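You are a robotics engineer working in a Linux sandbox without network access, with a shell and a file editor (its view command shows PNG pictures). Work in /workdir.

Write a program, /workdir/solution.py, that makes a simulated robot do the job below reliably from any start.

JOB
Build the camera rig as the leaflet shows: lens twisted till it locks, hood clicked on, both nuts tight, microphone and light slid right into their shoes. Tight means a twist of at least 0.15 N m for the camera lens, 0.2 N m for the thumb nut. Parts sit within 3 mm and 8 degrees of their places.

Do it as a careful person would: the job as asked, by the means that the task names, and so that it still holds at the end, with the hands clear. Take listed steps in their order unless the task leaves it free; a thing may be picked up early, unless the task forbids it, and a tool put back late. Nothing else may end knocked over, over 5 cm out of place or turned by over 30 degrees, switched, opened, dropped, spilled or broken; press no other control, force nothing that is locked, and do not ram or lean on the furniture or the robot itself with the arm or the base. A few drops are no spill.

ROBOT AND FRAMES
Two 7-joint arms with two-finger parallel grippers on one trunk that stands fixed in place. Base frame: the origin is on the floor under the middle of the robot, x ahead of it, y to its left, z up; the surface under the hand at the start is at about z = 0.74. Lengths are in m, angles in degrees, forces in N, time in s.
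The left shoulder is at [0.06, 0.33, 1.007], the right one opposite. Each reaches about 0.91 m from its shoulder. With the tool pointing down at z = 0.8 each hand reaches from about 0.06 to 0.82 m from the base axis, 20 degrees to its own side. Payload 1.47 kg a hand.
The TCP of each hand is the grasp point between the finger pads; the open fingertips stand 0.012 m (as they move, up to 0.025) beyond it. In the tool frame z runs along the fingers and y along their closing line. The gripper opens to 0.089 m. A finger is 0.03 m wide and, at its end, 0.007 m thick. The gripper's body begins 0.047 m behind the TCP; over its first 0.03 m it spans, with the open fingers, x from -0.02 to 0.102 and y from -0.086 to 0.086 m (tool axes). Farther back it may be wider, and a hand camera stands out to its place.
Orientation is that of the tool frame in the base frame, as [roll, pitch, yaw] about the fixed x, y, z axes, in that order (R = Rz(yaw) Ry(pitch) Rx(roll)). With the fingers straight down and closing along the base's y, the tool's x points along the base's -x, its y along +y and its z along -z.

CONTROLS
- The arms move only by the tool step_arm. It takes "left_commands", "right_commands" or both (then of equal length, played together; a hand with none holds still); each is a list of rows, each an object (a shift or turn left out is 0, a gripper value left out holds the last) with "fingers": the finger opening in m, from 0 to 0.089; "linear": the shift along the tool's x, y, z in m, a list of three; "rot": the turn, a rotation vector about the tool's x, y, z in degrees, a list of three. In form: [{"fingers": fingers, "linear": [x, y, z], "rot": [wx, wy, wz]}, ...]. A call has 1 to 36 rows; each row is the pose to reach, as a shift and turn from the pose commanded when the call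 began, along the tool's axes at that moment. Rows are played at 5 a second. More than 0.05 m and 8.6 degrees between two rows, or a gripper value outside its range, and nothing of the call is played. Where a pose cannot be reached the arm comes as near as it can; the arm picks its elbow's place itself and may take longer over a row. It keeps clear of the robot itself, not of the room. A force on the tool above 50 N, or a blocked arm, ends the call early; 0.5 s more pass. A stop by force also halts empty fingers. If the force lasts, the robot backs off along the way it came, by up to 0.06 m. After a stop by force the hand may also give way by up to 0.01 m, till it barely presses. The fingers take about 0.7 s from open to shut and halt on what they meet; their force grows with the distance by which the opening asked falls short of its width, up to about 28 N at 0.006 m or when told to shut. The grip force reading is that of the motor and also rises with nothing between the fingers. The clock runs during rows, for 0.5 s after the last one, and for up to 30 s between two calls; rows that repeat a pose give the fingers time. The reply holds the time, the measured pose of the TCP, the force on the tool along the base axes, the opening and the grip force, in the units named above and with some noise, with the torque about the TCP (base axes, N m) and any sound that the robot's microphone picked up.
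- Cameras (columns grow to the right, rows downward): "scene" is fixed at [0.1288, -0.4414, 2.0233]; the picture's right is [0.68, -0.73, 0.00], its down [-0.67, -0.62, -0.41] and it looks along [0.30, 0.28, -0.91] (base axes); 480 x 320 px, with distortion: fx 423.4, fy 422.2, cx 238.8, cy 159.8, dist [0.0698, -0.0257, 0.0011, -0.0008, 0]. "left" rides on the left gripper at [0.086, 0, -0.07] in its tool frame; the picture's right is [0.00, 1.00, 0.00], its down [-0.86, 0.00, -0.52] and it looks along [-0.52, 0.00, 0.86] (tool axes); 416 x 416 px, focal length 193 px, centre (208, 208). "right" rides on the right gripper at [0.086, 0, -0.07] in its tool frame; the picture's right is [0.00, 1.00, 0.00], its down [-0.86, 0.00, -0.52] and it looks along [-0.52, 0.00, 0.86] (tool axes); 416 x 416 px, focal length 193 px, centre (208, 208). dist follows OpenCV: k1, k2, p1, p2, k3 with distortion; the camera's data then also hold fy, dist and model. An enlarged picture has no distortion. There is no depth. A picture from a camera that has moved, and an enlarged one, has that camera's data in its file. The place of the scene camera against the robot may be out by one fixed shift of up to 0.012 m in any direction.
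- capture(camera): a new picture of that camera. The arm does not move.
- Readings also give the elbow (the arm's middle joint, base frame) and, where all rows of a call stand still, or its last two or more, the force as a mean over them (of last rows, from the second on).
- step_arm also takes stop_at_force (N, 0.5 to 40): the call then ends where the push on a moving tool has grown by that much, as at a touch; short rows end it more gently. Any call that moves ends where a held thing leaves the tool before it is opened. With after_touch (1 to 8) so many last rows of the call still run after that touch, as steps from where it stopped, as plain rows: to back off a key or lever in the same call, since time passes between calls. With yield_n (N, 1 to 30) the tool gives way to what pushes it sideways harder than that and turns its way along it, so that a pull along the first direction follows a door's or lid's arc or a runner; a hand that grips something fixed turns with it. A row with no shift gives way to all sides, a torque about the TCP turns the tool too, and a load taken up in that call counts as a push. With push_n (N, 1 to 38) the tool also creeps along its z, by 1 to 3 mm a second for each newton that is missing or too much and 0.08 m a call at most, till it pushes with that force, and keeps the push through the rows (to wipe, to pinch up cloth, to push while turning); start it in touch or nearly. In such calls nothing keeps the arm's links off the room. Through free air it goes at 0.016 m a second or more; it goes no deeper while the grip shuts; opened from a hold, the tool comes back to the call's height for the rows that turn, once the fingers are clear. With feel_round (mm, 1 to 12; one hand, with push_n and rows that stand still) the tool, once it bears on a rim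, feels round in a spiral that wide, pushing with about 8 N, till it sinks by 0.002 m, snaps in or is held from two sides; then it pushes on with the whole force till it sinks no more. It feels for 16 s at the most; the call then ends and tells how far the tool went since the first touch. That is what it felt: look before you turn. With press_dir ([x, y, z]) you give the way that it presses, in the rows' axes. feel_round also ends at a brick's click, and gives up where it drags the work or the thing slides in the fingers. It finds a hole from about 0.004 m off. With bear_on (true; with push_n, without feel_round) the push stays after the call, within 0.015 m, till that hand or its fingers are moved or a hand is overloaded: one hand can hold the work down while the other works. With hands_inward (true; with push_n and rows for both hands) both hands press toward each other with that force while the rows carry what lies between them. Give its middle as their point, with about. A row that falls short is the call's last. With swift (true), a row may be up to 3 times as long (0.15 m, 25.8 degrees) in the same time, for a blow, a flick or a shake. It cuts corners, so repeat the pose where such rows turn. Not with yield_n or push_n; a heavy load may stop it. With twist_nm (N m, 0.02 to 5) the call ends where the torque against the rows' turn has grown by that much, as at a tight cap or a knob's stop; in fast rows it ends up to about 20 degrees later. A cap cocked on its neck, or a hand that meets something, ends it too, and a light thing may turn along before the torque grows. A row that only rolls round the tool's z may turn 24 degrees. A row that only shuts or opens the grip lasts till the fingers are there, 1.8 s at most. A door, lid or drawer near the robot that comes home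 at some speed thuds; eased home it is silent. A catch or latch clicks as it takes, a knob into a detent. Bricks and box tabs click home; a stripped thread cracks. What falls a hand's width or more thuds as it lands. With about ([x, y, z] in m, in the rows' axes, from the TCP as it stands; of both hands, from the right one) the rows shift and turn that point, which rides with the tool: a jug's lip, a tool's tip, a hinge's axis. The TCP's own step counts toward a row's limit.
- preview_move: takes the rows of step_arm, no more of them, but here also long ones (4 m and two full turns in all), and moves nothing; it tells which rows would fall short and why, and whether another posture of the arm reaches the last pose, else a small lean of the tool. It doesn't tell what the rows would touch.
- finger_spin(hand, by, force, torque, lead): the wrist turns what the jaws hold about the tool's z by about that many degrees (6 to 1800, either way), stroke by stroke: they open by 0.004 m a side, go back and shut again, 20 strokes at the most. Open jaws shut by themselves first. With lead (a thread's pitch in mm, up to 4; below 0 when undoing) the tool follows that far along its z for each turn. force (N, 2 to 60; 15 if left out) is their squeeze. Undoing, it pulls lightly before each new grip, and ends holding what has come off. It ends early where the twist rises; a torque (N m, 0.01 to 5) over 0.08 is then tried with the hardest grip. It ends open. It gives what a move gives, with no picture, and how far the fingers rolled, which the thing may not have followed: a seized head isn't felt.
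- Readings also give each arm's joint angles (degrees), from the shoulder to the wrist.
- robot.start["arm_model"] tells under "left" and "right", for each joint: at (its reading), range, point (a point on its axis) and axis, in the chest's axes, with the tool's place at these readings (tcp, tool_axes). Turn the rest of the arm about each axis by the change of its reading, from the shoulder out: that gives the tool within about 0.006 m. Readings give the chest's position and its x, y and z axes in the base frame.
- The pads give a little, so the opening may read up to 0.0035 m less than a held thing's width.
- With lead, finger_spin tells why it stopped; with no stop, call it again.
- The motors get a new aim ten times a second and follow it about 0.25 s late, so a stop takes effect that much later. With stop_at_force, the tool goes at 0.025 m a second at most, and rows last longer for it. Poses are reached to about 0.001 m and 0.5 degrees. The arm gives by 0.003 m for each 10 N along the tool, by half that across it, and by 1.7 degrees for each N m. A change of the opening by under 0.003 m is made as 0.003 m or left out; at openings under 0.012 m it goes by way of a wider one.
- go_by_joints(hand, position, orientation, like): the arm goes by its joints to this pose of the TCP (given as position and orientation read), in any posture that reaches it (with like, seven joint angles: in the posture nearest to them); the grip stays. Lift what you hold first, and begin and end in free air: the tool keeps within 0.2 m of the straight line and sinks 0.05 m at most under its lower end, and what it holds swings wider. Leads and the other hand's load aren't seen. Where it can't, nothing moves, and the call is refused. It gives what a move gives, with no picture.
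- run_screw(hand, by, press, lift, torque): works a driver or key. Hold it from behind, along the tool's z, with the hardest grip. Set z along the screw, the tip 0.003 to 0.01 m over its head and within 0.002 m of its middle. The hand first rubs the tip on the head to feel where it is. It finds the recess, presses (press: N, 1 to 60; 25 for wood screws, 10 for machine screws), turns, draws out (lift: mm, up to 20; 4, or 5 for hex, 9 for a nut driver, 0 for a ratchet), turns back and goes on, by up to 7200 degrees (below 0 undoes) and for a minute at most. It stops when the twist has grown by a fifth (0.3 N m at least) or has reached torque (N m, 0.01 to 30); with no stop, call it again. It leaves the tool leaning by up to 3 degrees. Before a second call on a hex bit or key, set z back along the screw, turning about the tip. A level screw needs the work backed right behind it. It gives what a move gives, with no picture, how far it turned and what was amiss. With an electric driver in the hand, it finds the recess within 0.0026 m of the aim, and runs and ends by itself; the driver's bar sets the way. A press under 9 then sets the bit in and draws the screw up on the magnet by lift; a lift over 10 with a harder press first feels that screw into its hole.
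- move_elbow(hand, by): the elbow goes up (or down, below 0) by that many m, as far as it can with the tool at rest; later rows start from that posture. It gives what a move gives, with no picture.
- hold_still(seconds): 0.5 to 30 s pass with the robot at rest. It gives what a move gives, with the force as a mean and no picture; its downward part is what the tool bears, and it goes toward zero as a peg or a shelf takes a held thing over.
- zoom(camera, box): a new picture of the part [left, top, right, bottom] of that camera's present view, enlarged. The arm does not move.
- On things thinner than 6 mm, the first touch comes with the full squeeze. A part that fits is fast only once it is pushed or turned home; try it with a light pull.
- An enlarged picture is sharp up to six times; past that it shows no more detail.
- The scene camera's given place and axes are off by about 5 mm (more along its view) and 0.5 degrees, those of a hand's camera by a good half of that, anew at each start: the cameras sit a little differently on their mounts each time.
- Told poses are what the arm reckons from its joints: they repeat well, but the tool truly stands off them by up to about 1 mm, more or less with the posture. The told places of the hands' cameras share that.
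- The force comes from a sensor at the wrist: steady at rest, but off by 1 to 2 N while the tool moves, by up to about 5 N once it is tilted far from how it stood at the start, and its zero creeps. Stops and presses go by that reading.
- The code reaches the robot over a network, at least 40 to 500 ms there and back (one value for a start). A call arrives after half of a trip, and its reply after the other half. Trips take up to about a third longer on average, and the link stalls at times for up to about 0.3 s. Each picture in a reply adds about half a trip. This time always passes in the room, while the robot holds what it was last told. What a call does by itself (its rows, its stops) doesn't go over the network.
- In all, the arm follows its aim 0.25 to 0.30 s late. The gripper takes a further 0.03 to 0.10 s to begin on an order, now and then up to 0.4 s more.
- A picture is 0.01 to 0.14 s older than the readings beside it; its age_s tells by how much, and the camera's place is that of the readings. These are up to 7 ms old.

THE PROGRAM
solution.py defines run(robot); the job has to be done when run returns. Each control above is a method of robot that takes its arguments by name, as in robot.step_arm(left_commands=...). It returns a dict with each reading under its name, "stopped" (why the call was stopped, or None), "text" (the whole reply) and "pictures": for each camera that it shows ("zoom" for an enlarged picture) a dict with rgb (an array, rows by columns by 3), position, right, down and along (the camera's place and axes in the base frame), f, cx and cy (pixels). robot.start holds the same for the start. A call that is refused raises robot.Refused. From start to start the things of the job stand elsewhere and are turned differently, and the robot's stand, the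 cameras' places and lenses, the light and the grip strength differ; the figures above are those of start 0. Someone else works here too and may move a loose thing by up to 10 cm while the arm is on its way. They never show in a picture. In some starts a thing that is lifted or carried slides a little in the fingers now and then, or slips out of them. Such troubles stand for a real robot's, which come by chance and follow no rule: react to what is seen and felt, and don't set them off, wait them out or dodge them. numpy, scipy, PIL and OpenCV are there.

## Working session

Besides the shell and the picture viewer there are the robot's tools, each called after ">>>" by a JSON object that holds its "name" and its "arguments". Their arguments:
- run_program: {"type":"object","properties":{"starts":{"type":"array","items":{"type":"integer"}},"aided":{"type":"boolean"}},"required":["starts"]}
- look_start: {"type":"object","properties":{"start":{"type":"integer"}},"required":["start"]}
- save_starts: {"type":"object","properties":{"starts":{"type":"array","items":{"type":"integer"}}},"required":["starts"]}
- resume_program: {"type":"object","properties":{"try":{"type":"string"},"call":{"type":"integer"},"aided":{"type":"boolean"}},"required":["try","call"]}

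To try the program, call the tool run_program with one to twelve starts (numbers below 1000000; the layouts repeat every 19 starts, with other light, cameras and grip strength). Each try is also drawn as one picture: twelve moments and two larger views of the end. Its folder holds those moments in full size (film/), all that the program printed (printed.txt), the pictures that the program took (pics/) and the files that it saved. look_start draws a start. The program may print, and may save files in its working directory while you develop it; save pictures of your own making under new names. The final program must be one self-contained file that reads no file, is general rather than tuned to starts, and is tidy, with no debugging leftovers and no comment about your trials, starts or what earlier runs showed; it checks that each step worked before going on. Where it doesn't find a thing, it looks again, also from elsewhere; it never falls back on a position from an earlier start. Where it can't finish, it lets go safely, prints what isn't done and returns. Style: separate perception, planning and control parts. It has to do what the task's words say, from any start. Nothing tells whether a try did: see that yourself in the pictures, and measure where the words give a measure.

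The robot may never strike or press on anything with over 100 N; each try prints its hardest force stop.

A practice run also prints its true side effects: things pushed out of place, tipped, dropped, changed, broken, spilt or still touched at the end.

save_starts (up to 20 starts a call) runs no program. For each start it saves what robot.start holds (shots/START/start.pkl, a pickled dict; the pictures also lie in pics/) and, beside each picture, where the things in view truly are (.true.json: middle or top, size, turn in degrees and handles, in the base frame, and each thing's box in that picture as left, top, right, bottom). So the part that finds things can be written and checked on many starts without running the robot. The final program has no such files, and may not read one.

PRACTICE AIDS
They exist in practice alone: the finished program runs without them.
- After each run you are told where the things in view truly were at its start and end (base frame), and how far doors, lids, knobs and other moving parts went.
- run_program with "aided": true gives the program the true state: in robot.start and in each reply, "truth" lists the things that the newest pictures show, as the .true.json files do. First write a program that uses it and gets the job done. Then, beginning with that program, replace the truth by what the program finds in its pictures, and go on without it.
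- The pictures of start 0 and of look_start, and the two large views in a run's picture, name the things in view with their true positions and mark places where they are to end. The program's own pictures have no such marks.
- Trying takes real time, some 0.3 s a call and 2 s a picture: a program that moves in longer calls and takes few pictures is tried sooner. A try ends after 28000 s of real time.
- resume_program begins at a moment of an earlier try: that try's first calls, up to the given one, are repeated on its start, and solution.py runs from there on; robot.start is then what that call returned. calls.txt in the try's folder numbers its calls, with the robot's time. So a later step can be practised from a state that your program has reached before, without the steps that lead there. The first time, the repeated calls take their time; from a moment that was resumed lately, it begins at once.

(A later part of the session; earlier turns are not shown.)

```bash
cd /workdir && cat src/00_head* src/10_shape* src/15_things*
```

```text
"""Builds the camera rig of the leaflet, step by step, with two arms and their hand cameras.

Parts of this file: geometry, models of the things, perception, planning, control, the job.
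Lengths are in metres, angles in degrees, poses are 4 x 4 matrices.
"""
import contextlib
import functools
import itertools

import cv2
import numpy as np
from scipy import ndimage
from scipy.spatial import ConvexHull, cKDTree
from scipy.spatial.transform import Rotation

MM = 0.001
TABLE_Z = 0.74
EX, EY, EZ = np.eye(3)


class Trouble(Exception):
    """A step did not work as planned."""


class Refusal(Trouble):
    """The robot refused a call; nothing moved."""


# ======================================================================================
# Geometry
# ======================================================================================

def unit(v):
    v = np.asarray(v, float)
    return v / np.maximum(np.linalg.norm(v, axis=-1, keepdims=True), 1e-12)


def pose(rotation=None, position=None):
    t = np.eye(4)
    if rotation is not None:
        t[:3, :3] = rotation
    if position is not None:
        t[:3, 3] = position
    return t


def shift(x=0.0, y=0.0, z=0.0):
    return pose(position=(x, y, z))


def turn(axis, degrees):
    return pose(cv2.Rodrigues(unit(axis) * np.radians(degrees))[0])


def turn_about(point, axis, degrees):
    return shift(*point) @ turn(axis, degrees) @ shift(*-np.asarray(point))


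def inverse(t):
    return pose(t[:3, :3].T, -t[:3, :3].T @ t[:3, 3])


def apply(t, points):
    return np.asarray(points) @ t[:3, :3].T + t[:3, 3]


def rotation_vector(t):
    return Rotation.from_matrix(t[:3, :3]).as_rotvec(degrees=True)


def small_motion(v):
    """The pose for a shift v[:3] and a rotation vector v[3:] in radians."""
    return pose(cv2.Rodrigues(np.array(v[3:6], float))[0], v[:3])


def difference(a, b):
    """Distance and angle between two poses."""
    return np.linalg.norm(a[:3, 3] - b[:3, 3]), np.linalg.norm(rotation_vector(inverse(a) @ b))


def blend(a, b, s):
    step = Rotation.from_rotvec(s * rotation_vector(inverse(a) @ b), degrees=True).as_matrix()
    return pose(a[:3, :3] @ step, (1 - s) * a[:3, 3] + s * b[:3, 3])


def flat_pose(x, y, yaw, z=TABLE_Z):
    return shift(x, y, z) @ turn(EZ, yaw)


def yaw_of(t):
    return np.degrees(np.arctan2(t[1, 0], t[0, 0]))


def wrap(angle, period=360.0):
    return (angle + period / 2) % period - period / 2


def frame(y_axis, z_axis, position=(0, 0, 0)):
    z = unit(z_axis)
    x = unit(np.cross(y_axis, z))
    return pose(np.column_stack([x, np.cross(z, x), z]), position)


def raised(t, height):
    return shift(z=height) @ t


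def moved(t, vector):
    return shift(*vector) @ t


def angle_between(a, b):
    return np.degrees(np.arccos(np.clip(unit(a) @ unit(b), -1, 1)))

# ======================================================================================
# Models of the things
# ======================================================================================

class Shape:
    """A thing as convex solids (which hide and collide) and edges (which are seen); built in mm."""

    SPACING = 1.5

    def __init__(self):
        self.solids, self.paints, self.colour = [], [], "dark"
        self.edges = np.zeros((0, 10))
        self.flanks = np.zeros((0, 8))

    def paint(self, colour):
        """Sets the colour of the solids that are added from here on."""
        self.colour = colour
        return self

    def solid(self, corners, at=np.eye(4)):
        self.solids.append(apply(at, np.asarray(corners, float) * MM))
        self.paints.append(self.colour)
        return self

    def _edge(self, points, tangents, outward, rounding, at):
        ones = np.ones((len(points), 1))
        rows = np.hstack([apply(at, points * MM), ones * tangents @ at[:3, :3].T,
                          ones * outward @ at[:3, :3].T, ones * rounding * MM])
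        self.edges = np.vstack([self.edges, rows])

    def line(self, a, b, outward=(0, 0, 0), rounding=0.0, at=np.eye(4)):
        a, b = np.array(a, float), np.array(b, float)
        length = np.linalg.norm(b - a)
        n = max(1, int(round(length / (self.SPACING * (1 + length / 150)))) - 1)
        s = (np.arange(n)[:, None] + 1) / (n + 1)
        self._edge(a + s * (b - a), unit(b - a), unit(outward), rounding, at)
        return self

    def circle(self, radius, z, at=np.eye(4)):
        a = np.linspace(0, 2 * np.pi, max(20, int(2 * np.pi * radius / self.SPACING)), endpoint=False)
        c, s = np.cos(a), np.sin(a)
        self._edge(np.column_stack([radius * c, radius * s, z + 0 * a]), np.column_stack([-s, c, 0 * a]),
                   np.zeros(3), 0.0, at)
        return self

    def box(self, xs, ys, zs, rounding=0.0, seen=True, at=np.eye(4)):
        low, high = np.sort([xs, ys, zs], 1).T
        middle, half = (low + high) / 2, (high - low) / 2 - rounding
        signs = np.array(list(itertools.product((-1, 1), repeat=3)))
        self.solid([middle + s * (half + rounding * e) for s in signs for e in np.eye(3)], at)
        for s, e in itertools.product(signs, np.eye(3)):
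            if seen and s @ e < 0:
                self.line(middle + s * half, middle + (s + 2 * e) * half, s + e, rounding, at)
        return self

    def prism(self, polygon, z0, z1, at=np.eye(4)):
        self.solid([(*p, z) for p in polygon for z in (z0, z1)], at)
        for a, b in zip(polygon, polygon[1:] + polygon[:1]):
            self.line((*a, z0), (*b, z0), at=at).line((*a, z1), (*b, z1), at=at).line((*a, z0), (*a, z1), at=at)
        return self

    def turned(self, profile, bore=0.0, at=np.eye(4)):
        """A convex body of revolution about z from (radius, z) pairs, with a bore if it is a ring."""
        a = np.linspace(0, 2 * np.pi, 25)
        rays = np.column_stack([np.cos(a), np.sin(a)])
        if bore:
            section = profile + [(bore + 0.3, profile[0][1]), (bore + 0.3, profile[-1][1])]
            for k in range(0, 24, 2):
                self.solid([(*(r * e), z) for r, z in section for e in rays[k:k + 3]], at)
        else:
            self.solid([(*(r * e), z) for r, z in profile for e in rays[1:]], at)
        for (r0, z0), (r1, z1) in zip(profile, profile[1:]):
            n = max(1, int(round((z1 - z0) / self.SPACING)))
            rows = [[*apply(at, (0, 0, (z0 + s * (z1 - z0)) * MM)), *at[:3, 2], (r0 + s * (r1 - r0)) * MM,
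                     (r0 - r1) / (z1 - z0)] for s in (np.arange(n) + 0.5) / n]
            self.flanks = np.vstack([self.flanks, rows])
        return self

    def cylinder(self, radius, z0, z1, bore=0.0, at=np.eye(4)):
        self.turned([(radius, z0), (radius, z1)], bore, at)
        for r, z in itertools.product([radius, bore] if bore else [radius], (z0, z1)):
            self.circle(r, z, at)
        return self

    def planes(self):
        """The faces of all solids as rows (normal, offset), and where each solid's rows begin."""
        faces = [np.unique(ConvexHull(s).equations.round(6), axis=0) for s in self.solids]
        return np.vstack(faces), np.cumsum([0] + [len(f) for f in faces[:-1]])

    def cloud(self):
        """Points all over the solids' faces."""
        points, spacing = [], 4 * MM
        for solid in self.solids:
            for a, b, c in solid[ConvexHull(solid).simplices]:
                n = int(max(np.linalg.norm(b - a), np.linalg.norm(c - a)) / spacing) + 1
                u, v = np.nonzero(np.add.outer(np.arange(n + 1), np.arange(n + 1)) <= n)
                points.append(a + np.outer(u / n, b - a) + np.outer(v / n, c - a))
        points = np.vstack(points)
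        points = points[np.argsort(-np.linalg.norm(points - points.mean(0), axis=1))]
        return points[np.unique(np.round(points / spacing), axis=0, return_index=True)[1]]

    def crossings(self, points, eyes, grown=0.0):
        """For each point and solid, how far along the line to the eye it leaves the solid; 0 if it misses."""
        planes, first = self.planes
        height = (points @ planes[:, :3].T + planes[:, 3] - grown).astype(np.float32)
        climb = ((eyes - points) @ planes[:, :3].T).astype(np.float32)
        meet = -height / np.where(np.abs(climb) < 1e-9, 1e-9, climb)
        enter = np.maximum.reduceat(np.where(climb <= -1e-9, meet, 0), first, axis=1)
        leave = np.minimum.reduceat(np.where(climb > -1e-9, meet, 1), first, axis=1)
        return np.where(np.maximum(enter, 0) < np.minimum(leave, 1), leave, 0)

    def hides(self, points, eye, grown):
        """Which points lie behind the solids, grown by that much, as seen from the eye."""
        corners = np.vstack(self.solids)
        ray = np.where(eye == points, 1e-9, eye - points)
        ends = np.stack([corners.min(0) - abs(grown) - points, corners.max(0) + abs(grown) - points]) / ray
        hidden = np.maximum(ends.min(0).max(1), 0) < np.minimum(ends.max(0).min(1), 1)
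        if hidden.any():
            hidden[hidden] = self.crossings(points[hidden], eye, grown).any(1)
        return hidden

    def contours(self, eye):
        """All points that may make an edge from the eye, the directions across them, and which do."""
        p, outward, rounding = self.edges[:, :3], self.edges[:, 6:9], self.edges[:, 9:]
        across = np.cross(self.edges[:, 3:6], unit(p - eye))
        oblique = np.linalg.norm(across, axis=1) > 0.25
        across = unit(across)
        side = np.sum(across * outward, 1, keepdims=True)
        on_contour = np.abs(side) > 0.72
        points, normals = [p + rounding * np.where(on_contour, across * np.sign(side), outward)], [across]
        valid = [oblique & (on_contour | (rounding < 0.7 * MM))[:, 0]]
        centre, axis, radius, slope = np.split(self.flanks, [3, 6, 7], axis=1)
        height = np.sum((eye - centre) * axis, 1, keepdims=True)
        radial = eye - centre - height * axis
        c = (radius - slope * height) / np.maximum(np.linalg.norm(radial, axis=1, keepdims=True), 1e-9)
        for way in (-1, 1):
            e = c * unit(radial) + way * np.sqrt(np.maximum(1 - c * c, 0)) * np.cross(axis, unit(radial))
            points.append(centre + radius * e)
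            normals.append(unit(e + slope * axis))
            valid.append(np.abs(c[:, 0]) < 0.9)
        return np.vstack(points), np.vstack(normals), np.concatenate(valid)

    def outline(self, eye):
        """The edge points that show from the eye, each with the direction across its edge."""
        points, normals, keep = self.contours(eye)
        keep[keep] = ~self.hides(points[keep], eye, -0.25 * MM)
        return points[keep], normals[keep]



ALONG_X = pose(np.column_stack([EY, EZ, EX]))
ALONG_Y = pose(np.column_stack([EX, EZ, -EY]))
SIDES = (-1, 1)


def base_shape():
    s = Shape().paint("slate").box((-130, 130), (-52.5, 52.5), (1, 13), 2.6).paint("red")
    section = [(0, 13), (4, 13), (4, 21.75), (1.4, 21.75), (0, 18.55)]
    for y, half_x, half_y, arm in ((-17.5, 56.5, 22.5, 12), (32.5, 34.5, 11.5, 8)):
        for i, j in itertools.product(SIDES, SIDES):
            s.prism([(i * (half_x + u), z) for u, z in section], -y - j * (half_y - arm), -y - j * (half_y + 4), ALONG_Y)
            s.prism([(y + j * (half_y + u), z) for u, z in section], i * (half_x - arm), i * (half_x + 4), ALONG_X)
    for i in SIDES:
        at = shift(i * 0.108, -0.0175)
        s.paint("metal").turned([(3.8, 13), (3.8, 105.2), (3, 106.8)], at=at).circle(3.8, 13, at).circle(3, 106.8, at)
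    return s


def camera_shape():
    s = Shape().paint("metal").box((-56, 56), (-33, 33), (0, 44), 4)
    s.paint("dark").box((-56, 56), (-22.5, 10.5), (4, 44.1), seen=False)
    for y in (-22.5, 10.5):
        s.line((-52, y, 44.1), (52, y, 44.1))
    s.box((-9, 9), (-6, 6), (44, 44.4))
    for x, radius, height in ((-42, 4.6, 35), (-25, 7.5, 34.5), (36, 8.5, 34.5)):
        s.cylinder(radius, 33, height, at=shift(x * MM, 0, 0.022) @ turn(EX, -90))
    return s.paint("metal").cylinder(27, 44, 50, 20.3)


def lens_shape():
    s = Shape().paint("metal").cylinder(20, 0, 4.8)
    s.paint("dark").cylinder(27, 4.8, 40.8).turned([(27.4, 17.3), (27.4, 32.3)]).cylinder(24.4, 40.8, 46.5)
    s.paint("red").cylinder(27.1, 35.6, 37.6)
    return s.circle(23.2, 47.3).paint("glass").cylinder(17.9, 47.2, 47.4)


def hood_shape():
    return Shape().cylinder(28.95, 0, 21.8, 24.85)


def battery_shape():
    return Shape().paint("blue").box((-33.9, 33.9), (-10.9, 10.9), (0, 50), 2.7)


def grip_shape():
    s = Shape().paint("wood").turned([(14.1, 0), (16.1, 18.5), (16.85, 37), (16.1, 55.5), (14.1, 73.8)])
    return s.circle(14.1, 0).circle(14.1, 73.8).circle(4.25, 0).circle(4.25, 73.8)


def bar_shape():
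    s = Shape().paint("slate").box((-125, 125), (-25, 25), (0, 8.9), 0.65).paint("metal")
    for i in SIDES:
        s.circle(4.45, 0, shift(i * 0.108)).circle(4.45, 8.9, shift(i * 0.108))
        at = shift(i * 0.048)
        s.box((-14.6, 14.6), (20.4, 24.3), (8.9, 15.7), at=at)
        for k in SIDES:
            s.prism([(k * 14.6, -1), (k * 14.6, 20.4), (k * 6.8, 20.4), (k * 6.8, 3.2), (k * 8.8, -1)], 12.6, 15.7, at)
            s.box((k * 10.6, k * 14.6), (-1, 20.4), (8.9, 12.6), seen=False, at=at)
            s.line((k * 14.6, -1, 8.9), (k * 14.6, 20.4, 8.9), at=at)
    return s


def nut_shape():
    return Shape().paint("red").cylinder(13.45, 0, 13.8).circle(4.15, 0).circle(4.15, 13.8)


def foot_shape(y):
    outline = [(-10, y - 10), (10, y - 10), (10, y + 8.5), (8.5, y + 10), (-8.5, y + 10), (-10, y + 8.5)]
    return Shape().prism(outline, 0, 3).box((-6, 6), (y - 7.3, y + 7.3), (3, 13.4))


def microphone_shape():
    at = shift(z=0.0233) @ turn(EX, -90)
    s = foot_shape(3.3).cylinder(9.9, 7.35, 39.1, at=at).paint("red").cylinder(10, 12.1, 15.4, at=at)
    foam = [(6.55, -38.9), (9.75, -38), (12.1, -35.7), (12.95, -32.5), (12.95, 5.3), (12.5, 6.7), (11.6, 7.35)]
    return s.paint("foam").turned(foam, at=at)


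def light_shape():
    s = foot_shape(-0.3).box((-34.9, 34.9), (-4.3, 11.6), (13.2, 59.8), 1.7)
    s.paint("panel").box((-30.3, 30.3), (-4.5, -4.3), (17, 58)).paint("dark")
    s.box((-34.9, 34.9), (-11.9, -4.3), (13.2, 17))
    for i in SIDES:
        s.box((i * 31.8, i * 34.9), (-11.9, -4.3), (17, 51.6)).box((i * 28.2, i * 31.8), (-11.9, -8.9), (17, 49.6))
    return s


def filter_shape():
    plate = [(-28, 0), (28, 0), (30.9, 2.9), (30.9, 43.6), (-30.9, 43.6), (-30.9, 2.9)]
    return Shape().paint("amber").prism(plate, -1.6, 1.6, ALONG_Y).box((-11.6, 11.6), (-1.6, 1.6), (43.6, 59.4))


def filter_in_block_shape():
    return filter_shape().paint("wood").box((-42, 42), (-18, 18), (-4, 14), seen=False)


def finger_tip(gap):
    """How far the fingertips stand beyond the TCP at an opening."""
    return np.sqrt(0.055 ** 2 - (gap / 2 - 0.008935) ** 2) - 0.030039


def gripper_boxes(gap):
    """The +y half of the gripper as boxes in the tool frame: x, y and z spans and a margin, in mm."""
    g, t = gap / 2 / MM, finger_tip(gap) / MM
    return [((-16, 16), (g, g + 6.5), (t - 42, t - 3), 1), ((-13, 13), (g, g + 6.5), (t - 3, t), 1),
            ((-8, 8), (g + 6, g + 13), (t - 45, t - 9), 1.5), ((-14, 14), (g, g + 20), (t - 60, t - 42), 3),
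            ((-8, 8), (g, g + 32), (t - 72, t - 52), 4), ((-8, 8), (min(g, 14), g + 44), (t - 104, t - 64), 5),
            ((-24, 24), (0, 51), (-80, -47), 5), ((-38, 38), (0, 51), (-150, -80), 6),
            ((-57, -33), (0, 16), (-122, -84), 6), ((70, 106), (0, 14), (-105, -66), 6),
            ((30, 90), (0, 14), (-135, -95), 6), ((-42, 42), (0, 42), (-290, -150), 8)]


@functools.cache
def gripper_shape(gap):
    s = Shape()
    for (xs, ys, zs, _), side in itertools.product(gripper_boxes(gap)[:7], SIDES):
        s.box(xs, side * np.array(ys), zs, seen=False)
    return s


class Pinch:
    """A pair of opposite faces to take a thing by; in mm.

    The fingertips pass the middle by one of the depths. The cost marks pinches that hold less well. The
    tool may come from the angles round the pinch's axis, and lean across it.
    """

    def __init__(self, middle, axis, width, depths, cost=0.0, angles=range(-165, 181, 15), leans=(0,)):
        self.middle, self.axis, self.width = np.array(middle) * MM, axis, width * MM
        self.depths, self.cost, self.angles, self.leans = np.array(depths) * MM, cost, angles, leans


class Kind:
    """A kind of part: its shape, its pinches, its symmetry about z, and the ways it can rest.

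    The first rest is the one it is laid out in: raised by its holder, if it has one, which may hide some of it.
    """

    def __init__(self, shape, pinches, fold=1, tipped=(), holder=0.0, with_holder=None):
        self.shape, self.pinches, self.fold = shape, pinches, fold
        self.holder, self.with_holder = holder, with_holder
        self.round = fold > 2
        self.cloud = shape.cloud
        corners = np.vstack(shape.solids)
        self.middle = (corners.min(0) + corners.max(0)) / 2
        self.radius = np.linalg.norm(corners - self.middle, axis=1).max()
        self.twins = [turn(EZ, 360 * k / fold) for k in range(fold)]
        self.rests = [shift(z=holder)]
        for axis, degrees in tipped:
            rest = turn(axis, degrees) @ shift(*-self.middle)
            self.rests.append(raised(rest, -apply(rest, corners)[:, 2].min()))

    def shape_at(self, resting):
        return self.with_holder if self.with_holder and resting[2, 2] > 0.9 else self.shape


def make_kinds():
    return {
        "base": Kind(base_shape(), [Pinch((0, 30.5, 17), EX, 77, (3.4,))]),
        "battery": Kind(battery_shape(), [Pinch((0, 0, 34), EY, 22, (8,)), Pinch((0, 0, 34), EX, 68, (8,), 0.5),
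                                          Pinch((0, 0, 25), EX, 68, (2, 7), 1), Pinch((0, 0, 25), EZ, 50, (7,), 1)],
                        2, [(EX, 90), (EY, 90)]),
        "camera": Kind(camera_shape(), [Pinch((5.5, 0, 26), EY, 66, (12,)), Pinch((-45, 19, 22), EZ, 44, (11,)),
                                        Pinch((45, 19, 22), EZ, 44, (11,)), Pinch((-45, -19, 22), EZ, 44, (11,), 1),
                                        Pinch((45, -19, 22), EZ, 44, (11,), 1)],
                       1, [(EX, 90), (EX, -90), (EX, 180), (EY, 90), (EY, -90)]),
        "lens": Kind(lens_shape(), [Pinch((0, 0, 27), EY, 54, (12, 7))], 12, [(EX, 90), (EX, 180)]),
        "hood": Kind(hood_shape(), [Pinch((0, 0, 14), EY, 58, (9, 6, 2.5))], 12, [(EX, 90)]),
        "grip": Kind(grip_shape(), [Pinch((0, 0, 42), EY, 32, (11, 8))], 12, [(EX, 90)]),
        "bar": Kind(bar_shape(), [Pinch((0, 0, 4.5), EY, 50, (2.5,), 2)]
                    + [Pinch((x, 0, 4.5), EY, 50, (7.5, 5), abs(x) / 40, range(-30, 31, 15), (0, -8, 8, -15, 15))
                       for x in (0, -24, 24, -48, 48)],
                    1, [(EX, 0), (EX, 180)], 0.014),
        "nut": Kind(nut_shape(), [Pinch((0, 0, 8), EY, 27, (4.5,))], 12, [(EX, 90)]),
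        "microphone": Kind(microphone_shape(), [Pinch((0, -6, 23.3), EX, 26, (9, 4))], 1, [(EY, 95), (EY, -95)]),
        "light": Kind(light_shape(), [Pinch((0, 0, 30), EX, 70, (13, 4, -6)), Pinch((0, 3.6, 46), EY, 16, (8,), 1)],
                      1, [(EX, 90), (EX, -90), (EY, 90), (EY, -90), (EX, 180)]),
        "filter": Kind(filter_shape(), [Pinch((0, 0, 53), EY, 3.2, (6.5,)), Pinch((0, 0, 53), EX, 23.2, (6.5,), 1.5),
                                        Pinch((0, 0, 18), EX, 62, (0.5, 10), 3)], 2, [(EX, 90)], 0.004, filter_in_block_shape()),
    }


class Thing:
    """One part and what is known of it.

    Its seat is its place on its host, the part that takes it. Its carrier is the hand that holds it, the
    host it is fitted to, or None on the table; local is its pose on that carrier.
    """

    def __init__(self, name, kind, host=None, seat=None):
        self.name, self.kind, self.host, self.seat = name, kind, host, seat
        self.carrier, self.local, self.width = None, np.eye(4), None
        self.found, self.last_seen = False, None

    @property
    def pose(self):
        return self.local if self.carrier is None else self.carrier.pose @ self.local

    @property
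    def fitted(self):
        return isinstance(self.carrier, Thing)

    @property
    def shape(self):
        return self.kind.shape if self.carrier else self.kind.shape_at(self.local)

    @property
    def known(self):
        return self.carrier.known if self.fitted else self.found

    def lose(self):
        self.last_seen = self.middle()
        self.local, self.carrier, self.found = self.pose, None, False

    def take(self, hand, where):
        self.put(where, hand)
        self.width = hand.gap

    def put(self, where, carrier=None):
        self.carrier, self.found = carrier, True
        self.local = where if carrier is None else inverse(carrier.pose) @ where

    def depth(self):
        return self.carrier.depth() + 1 if self.fitted else 0

    def middle(self):
        return apply(self.pose, self.kind.middle)

    def cloud(self):
        return apply(self.pose, self.shape.cloud)

    def surroundings(self):
        return self.middle() + 1.15 * (self.cloud() - self.middle()) + 0.012 * unit(self.cloud() - self.middle())

    def goal(self):
        return self.host.pose @ self.seat


class Hand:
    """One arm's last readings. aim is the pose it was last told, mount the told place of its camera in the
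    tool frame, and flaw how the camera truly sits against that."""

    def __init__(self, name):
        self.name, self.side = name, 1 if name == "left" else -1
        self.pose = self.aim = self.joints = self.gap = self.force = self.torque = self.mount = self.other = None
        self.flaw = np.eye(4)

    def moment(self, point, axis):
        """The torque on the hand about an axis through a point."""
        return (self.torque + np.cross(self.pose[:3, 3] - point, self.force)) @ axis


class World:
    """All that is known: hands, parts, points on other things (clutter) and points of bare table.

    On the base, x runs along it and -y is the lens side.
    """

    def __init__(self):
        self.hands = left, right = Hand("left"), Hand("right")
        left.other, right.other = right, left
        self.clutter, self.bare = np.zeros((0, 3)), np.zeros((0, 2))
        kinds, self.things = make_kinds(), {}
        for name, host, seat in [
                ("base", None, None),
                ("battery", "base", shift(0, 0.0325, 0.013)),
                ("camera", "base", shift(0, 0.0045, 0.046) @ turn(EX, 90)),
                ("lens", "camera", shift(z=0.0452)),
                ("hood", "lens", shift(z=0.041)),
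                ("left grip", "base", shift(-0.108, -0.0175, 0.013)),
                ("right grip", "base", shift(0.108, -0.0175, 0.013)),
                ("bar", "base", shift(0, -0.0175, 0.087)),
                ("left nut", "base", shift(-0.108, -0.0175, 0.096)),
                ("right nut", "base", shift(0.108, -0.0175, 0.096)),
                ("microphone", "bar", shift(-0.048, 0.0071, 0.009)),
                ("light", "bar", shift(0.048, 0.0107, 0.009)),
                ("filter", "light", shift(0, -0.0065, 0.017))]:
            self.things[name] = Thing(name, kinds[name.split()[-1]], self.things.get(host), seat)
        self.base = self.things["base"]

    def known(self):
        return [thing for thing in self.things.values() if thing.known]

    def lost(self):
        return [thing for thing in self.things.values() if not thing.known and not thing.fitted]

    def loose(self):
        return [thing for thing in self.known() if thing.carrier is None]

    def riders(self, host):
        """All that is fitted to a thing, or to that again."""
        direct = [thing for thing in self.things.values() if thing.carrier is host]
        return direct + [rider for thing in direct for rider in self.riders(thing)]

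    def load(self, hand):
        return next((thing for thing in self.things.values() if thing.carrier is hand), None)

    def pair_up(self):
        """Of two loose parts alike, the one farther left is to go left."""
        for kind in ("grip", "nut"):
            left, right = self.things["left " + kind], self.things["right " + kind]
            if left in self.loose() and right in self.loose() and left.middle()[1] < right.middle()[1]:
                left.local, right.local = right.local, left.local
```

```bash
cd /workdir && cat src/30_vision* src/32_fit*
```

```text
# ======================================================================================
# Perception: pictures and the fitting of edges
# ======================================================================================

def camera_pose(picture):
    axes = np.column_stack([picture["right"], picture["down"], picture["along"]])
    return pose(Rotation.from_matrix(axes).as_matrix(), picture["position"])


class View:
    """A picture of a hand's camera.

    told is the camera's pose as the robot gives it, error the known part of the arm's error in that, and
    doubt the size of the rest in mm. grippers are the shapes and poses of the hands when it was taken.
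    """

    def __init__(self, picture, hand, grippers):
        self.hand, self.grippers, self.told = hand, grippers, camera_pose(picture)
        self.error, self.doubt = np.eye(4), 0.5
        self.rgb = np.asarray(picture["rgb"])
        self.image = cv2.GaussianBlur(np.sqrt(self.rgb.astype(np.float32) + 4) * 16, (0, 0), 0.7)
        self.f = float(picture["f"])
        self.centre = np.array([picture["cx"], picture["cy"]], float) - 0.5

    @property
    def camera(self):
        return self.told @ self.hand.flaw @ self.error

    def project(self, points):
        """Pixels of points given in the camera's frame."""
        return points[..., :2] / np.maximum(points[..., 2:], 1e-3) * self.f + self.centre

    def holds(self, pixels, margin=0):
        size = np.array(self.rgb.shape[1::-1]) - 1
        return ((pixels >= margin) & (pixels <= size - margin)).all(-1)

    def open_pixels(self):
        """Which pixels show the room and not a gripper."""
        mask = np.ones(self.rgb.shape[:2], np.uint8)
        for shape, at in self.grippers:
            for solid in shape.solids:
                corners = apply(inverse(self.told) @ at, solid)
                if corners[:, 2].min() > 0.01:
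                    cv2.fillConvexPoly(mask, cv2.convexHull(self.project(corners).astype(np.int32)), 0)
        mask[int(self.centre[1] + 0.7 * self.f):] = 0
        return cv2.erode(mask, np.ones((11, 11), np.uint8))

    def homography(self, plane):
        """Takes the coordinates (u, v, 1) of a plane, given by its two steps and its origin, to pixels."""
        camera = self.camera
        lens = np.array([[self.f, 0, self.centre[0]], [0, self.f, self.centre[1]], [0, 0, 1]])
        return lens @ camera[:3, :3].T @ np.column_stack([plane[0], plane[1], plane[2] - camera[:3, 3]])

    def sample(self, image, pixels):
        pixels = pixels.astype(np.float32)
        return cv2.remap(image, pixels[..., 0], pixels[..., 1], cv2.INTER_LINEAR, borderMode=cv2.BORDER_REPLICATE)

    def edge_maps(self):
        """How clear an edge each pixel is, from 0 to 1, across each of eight directions."""
        down, right = np.gradient(cv2.GaussianBlur(self.image, (0, 0), 0.8), axis=(0, 1))
        slopes = [np.linalg.norm(right * np.cos(a) + down * np.sin(a), axis=2) for a in np.arange(8) * np.pi / 8]
        return [np.clip((2 * slopes[k] - slopes[k - 4]) / 6 - 0.3, 0, 1).astype(np.float32) for k in range(8)]

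    def edge_strength(self, pixels, normals, blur):
        """The edge maps at sets of pixels, each pixel in the direction of its normal."""
        directions = np.round(np.arctan2(normals[:, 1], normals[:, 0]) / (np.pi / 8)).astype(int) % 8
        strength = np.zeros(pixels.shape[:2], np.float32)
        for k in np.unique(directions):
            edges = cv2.GaussianBlur(self.edge_maps[k], (0, 0), 0.7 * blur)
            strength[:, directions == k] = self.sample(np.sqrt(edges), pixels[:, directions == k])
        return strength * self.holds(pixels)


class Outline:
    """The edges of one shape in one view.

    placing(x) is the shape's pose in the camera's frame; it depends on the unknowns x that are listed.
    """

    CONTRAST = 2.0

    def __init__(self, view, shape, placing, unknowns, covers):
        self.view, self.shape, self.placing, self.unknowns, self.covers = view, shape, placing, unknowns, covers

    def trace(self, x):
        """Works out which edge points show when the unknowns are x."""
        t = self.placing(x)
        points, across = self.shape.outline(inverse(t)[:3, 3])
        seen = apply(t, points)
        keep = self.view.holds(self.view.project(seen), 4) & (seen[:, 2] > 0.03)
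        for shape, at in self.covers:
            if keep.any():
                keep[keep] = ~shape.hides(apply(inverse(at), seen[keep]), inverse(at)[:3, 3], 1.0 * MM)
        self.points, seen = points[keep], seen[keep]
        self.normals = unit((across[keep] @ t[:3, :3].T)[:, :2])
        self.scale = self.view.f / seen[:, 2]

    def pixels(self, x):
        return self.view.project(apply(self.placing(x), self.points))

    def search(self, x, reach):
        """Finds for each point the picture's edge within that many metres across it."""
        start = self.pixels(x)
        self.found = start
        self.strength = self.hits = np.zeros(len(start))
        if not len(start):
            return
        window = np.maximum(reach * self.scale, 1.5)[:, None]
        half = int(min(window.max(), 60)) + 2
        steps = np.arange(-half, half + 1.0)
        line = start[:, None] + steps[:, None] * self.normals[:, None]
        side = self.normals[:, None, ::-1] * (1, -1)
        profile = sum(self.view.sample(self.view.image, line + k * side) for k in (-1.5, 0, 1.5)) / 3
        slope = np.linalg.norm(np.gradient(profile, axis=1), axis=2) / np.sqrt(3)
        left, middle, right = slope[:, :-2], slope[:, 1:-1], slope[:, 2:]
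        peak = (middle >= left) & (middle > right) & (np.abs(steps[1:-1]) <= window)
        merit = peak * np.sqrt(middle) * np.exp(-(steps[1:-1] / window) ** 2)
        pick = np.arange(len(start)), merit.argmax(1)
        a, b, c = left[pick], middle[pick], right[pick]
        offset = steps[1:-1][pick[1]] + np.clip(0.5 * (c - a) / np.maximum(2 * b - a - c, 1e-6), -0.5, 0.5)
        self.found = start + offset[:, None] * self.normals
        self.strength = (merit[pick] > 0) * np.clip((b - 0.4 * self.CONTRAST) / self.CONTRAST, 0, 1)

    def misfit(self, x):
        """How far each point is from its edge, in metres."""
        return np.sum((self.pixels(x) - self.found) * self.normals, 1) / self.scale

    def slopes(self, x, spread):
        """How the misfits change with each unknown, counted in its spread."""
        here, slopes = self.misfit(x), np.zeros((len(self.points), len(x)))
        for k in self.unknowns[spread[self.unknowns] > 0]:
            slopes[:, k] = (self.misfit(x + 1e-3 * spread * (np.arange(len(x)) == k)) - here) / 1e-3
        return slopes


def fit_edges(outlines, spread, reaches):
    """Finds the unknowns that lay the outlines on the pictures' edges.

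    spread is how far each unknown may be expected from 0; reaches are the search distances in mm,
    one for each round.
    """
    x, traced = np.zeros(len(spread)), np.inf
    for reach in np.array(reaches) * MM:
        for outline in outlines:
            if reach < 0.6 * traced or reach > 3 * MM:
                outline.trace(x)
            outline.search(x, reach)
        traced = reach if reach < 0.6 * traced else traced
        used = [o for o in outlines if len(o.points)]
        if not used:
            break
        strength = np.concatenate([o.strength for o in used])
        pixel = 1 / np.concatenate([o.scale for o in used])
        r = np.concatenate([o.misfit(x) for o in used])
        jacobian = np.vstack([o.slopes(x, spread) for o in used])
        step = np.zeros(len(x))
        for width in (0.6, 0.45, 0.3, 0.3):
            outlier = (r + jacobian @ step) / np.hypot(width * reach, 0.5 * pixel)
            weight = strength / (pixel ** 2 + (0.25 * MM) ** 2) / (1 + outlier ** 2) ** 2
            normal = jacobian.T @ (jacobian * weight[:, None]) + np.eye(len(x))
            step = -np.linalg.solve(normal, jacobian.T @ (weight * r) + x / np.maximum(spread, 1e-12))
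        x = x + step * spread
        for o in used:
            o.hits = o.strength * (np.abs(o.misfit(x)) < np.hypot(0.4 * MM, 0.9 / o.scale))
    return x


class Freedom:
    """How a thing may lie off its known pose: shifts in mm and turns in degrees, along and about some axes.

    plane names the two shifts and the turn in which it may also have gone far.
    """

    def __init__(self, thing, axes, shifts, turns, plane=None):
        self.thing, self.axes, self.plane = thing, axes, plane
        self.spread = np.concatenate([np.multiply(shifts, MM), np.radians(turns)])

    @classmethod
    def resting(cls, thing, play=3.0):
        axes = pose(position=thing.middle() * (1, 1, 0) + TABLE_Z * EZ)
        spin = 0 if thing.kind.round and abs(thing.pose[2, 2]) > 0.9 else np.degrees(play * MM / thing.kind.radius)
        lean = 2.0 if thing.name == "filter" or thing.pose[2, 2] < 0.9 else 0.15
        return cls(thing, axes, (play, play, 0.5), (lean, lean, spin), [0, 1, 5])

    @classmethod
    def seated(cls, thing, play=0.0, lean=0.0):
        return cls(thing, thing.pose, [play] * 3, (lean, lean, 0 if thing.kind.round else lean))

    @classmethod
    def held(cls, thing, play=1.5):
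        axes = thing.carrier.pose @ shift(z=0.01)
        return cls(thing, axes, (play, 0.5, play), (0.4 * play, 1.6 * play, 0.4 * play), [0, 2, 4])

    def moves(self, span, degrees):
        """A grid of moves in the plane, up to a span in mm and an angle; also each one's grid indices."""
        count = int(min(np.radians(degrees) * self.thing.kind.radius / (2 * MM), 10)) if self.spread[self.plane[2]] else 0
        grid = np.mgrid[-(span // 2):span // 2 + 1, -(span // 2):span // 2 + 1, -count:count + 1].reshape(3, -1).T
        vectors = np.zeros((len(grid), 6))
        vectors[:, self.plane] = grid * (2 * MM, 2 * MM, np.radians(degrees) / max(count, 1))
        moves = np.tile(np.eye(4), (len(grid), 1, 1))
        moves[:, :3, :3], moves[:, :3, 3] = Rotation.from_rotvec(vectors[:, 3:]).as_matrix(), vectors[:, :3]
        return self.axes @ moves @ inverse(self.axes), grid


def outline_of(view, thing, covers, placing, unknowns=None):
    others = view.grippers + [(t.shape, t.pose) for t in covers if t is not thing]
    return Outline(view, thing.shape, placing, unknowns, [(shape, inverse(view.camera) @ at) for shape, at in others])


def likely_moves(views, things, covers, moves, grid, count):
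    """Of a grid of moves, the few that lay the things' outlines best on the views' edges."""
    scores = np.zeros(len(moves))
    for view, thing in itertools.product(views, things):
        outline = outline_of(view, thing, covers, lambda _: inverse(view.camera) @ thing.pose)
        outline.trace(None)
        if len(outline.points):
            stride = len(outline.points) // 150 + 1
            seen = inverse(view.camera) @ moves @ thing.pose
            pixels = view.project(outline.points[::stride] @ seen[:, :3, :3].transpose(0, 2, 1) + seen[:, None, :3, 3])
            scores += stride * view.edge_strength(pixels, outline.normals[::stride], np.median(outline.scale) * MM).sum(1)
    chosen = []
    for _ in range(count):
        chosen.append(moves[scores.argmax()])
        scores[np.abs(grid - grid[scores.argmax()]).max(1) < 2] = -np.inf
    return np.array(chosen)


def support(hits, expected=0):
    """The share of an outline's points that lie on edges."""
    return hits.sum() / max(len(hits), expected, 25)


def fit_things(views, freedoms, reaches, covers=(), calibrate=(), align=False):
    """Moves the things till their edges lie on those of the views; a thing takes along what is fitted to it.

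    Each view but the first may be off by its arm's own error, which align corrects for good. The cameras
    of the hands named under calibrate are fitted, too. Gives how well each point of an outline lies on an
    edge, for each thing and (under None) for all of them.
    """
    spreads = {f.thing: f.spread for f in freedoms}
    spreads.update({view: view.doubt * np.repeat((MM, 0.002), 3) for view in views[1:]})
    spreads.update({hand: [2.5 * MM] * 3 + [0.006] * 3 for hand in calibrate})
    spreads = {key: spread for key, spread in spreads.items() if np.any(spread)}
    slots = {key: slice(6 * k, 6 * k + 6) for k, key in enumerate(spreads)}
    axes = {f.thing: (f.axes, inverse(f.axes)) for f in freedoms if f.thing in slots}

    def wobble(key, x):
        return small_motion(x[slots[key]]) if key in slots else np.eye(4)

    def motion(thing, x):
        own = axes[thing][0] @ wobble(thing, x) @ axes[thing][1] if thing in axes else np.eye(4)
        return motion(thing.carrier, x) @ own if thing.fitted else own

    def outline(view, thing):
        camera, at, keys = view.camera, thing.pose, [view, view.hand, thing]
        while keys[-1].fitted:
            keys.append(keys[-1].carrier)
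        return outline_of(view, thing, covers,
                          lambda x: inverse(camera @ wobble(view.hand, x) @ wobble(view, x)) @ motion(thing, x) @ at,
                          np.concatenate([np.r_[slots[key]] for key in keys if key in slots]))

    outlines = {f.thing: [outline(view, f.thing) for view in views] for f in freedoms}
    outlines[None] = sum(outlines.values(), [])
    x = fit_edges(outlines[None], np.concatenate(list(spreads.values())), reaches)
    poses = {thing: motion(thing, x) @ thing.pose for thing in axes}
    for thing in sorted(poses, key=Thing.depth):
        thing.put(poses[thing], thing.carrier)
    for hand in calibrate:
        hand.flaw = hand.flaw @ wobble(hand, x)
    for view in views[1:] if align else ():
        view.error, view.doubt = view.error @ wobble(view, x), 0.05
    return {thing: np.concatenate([o.hits for o in group]) for thing, group in outlines.items()}
```

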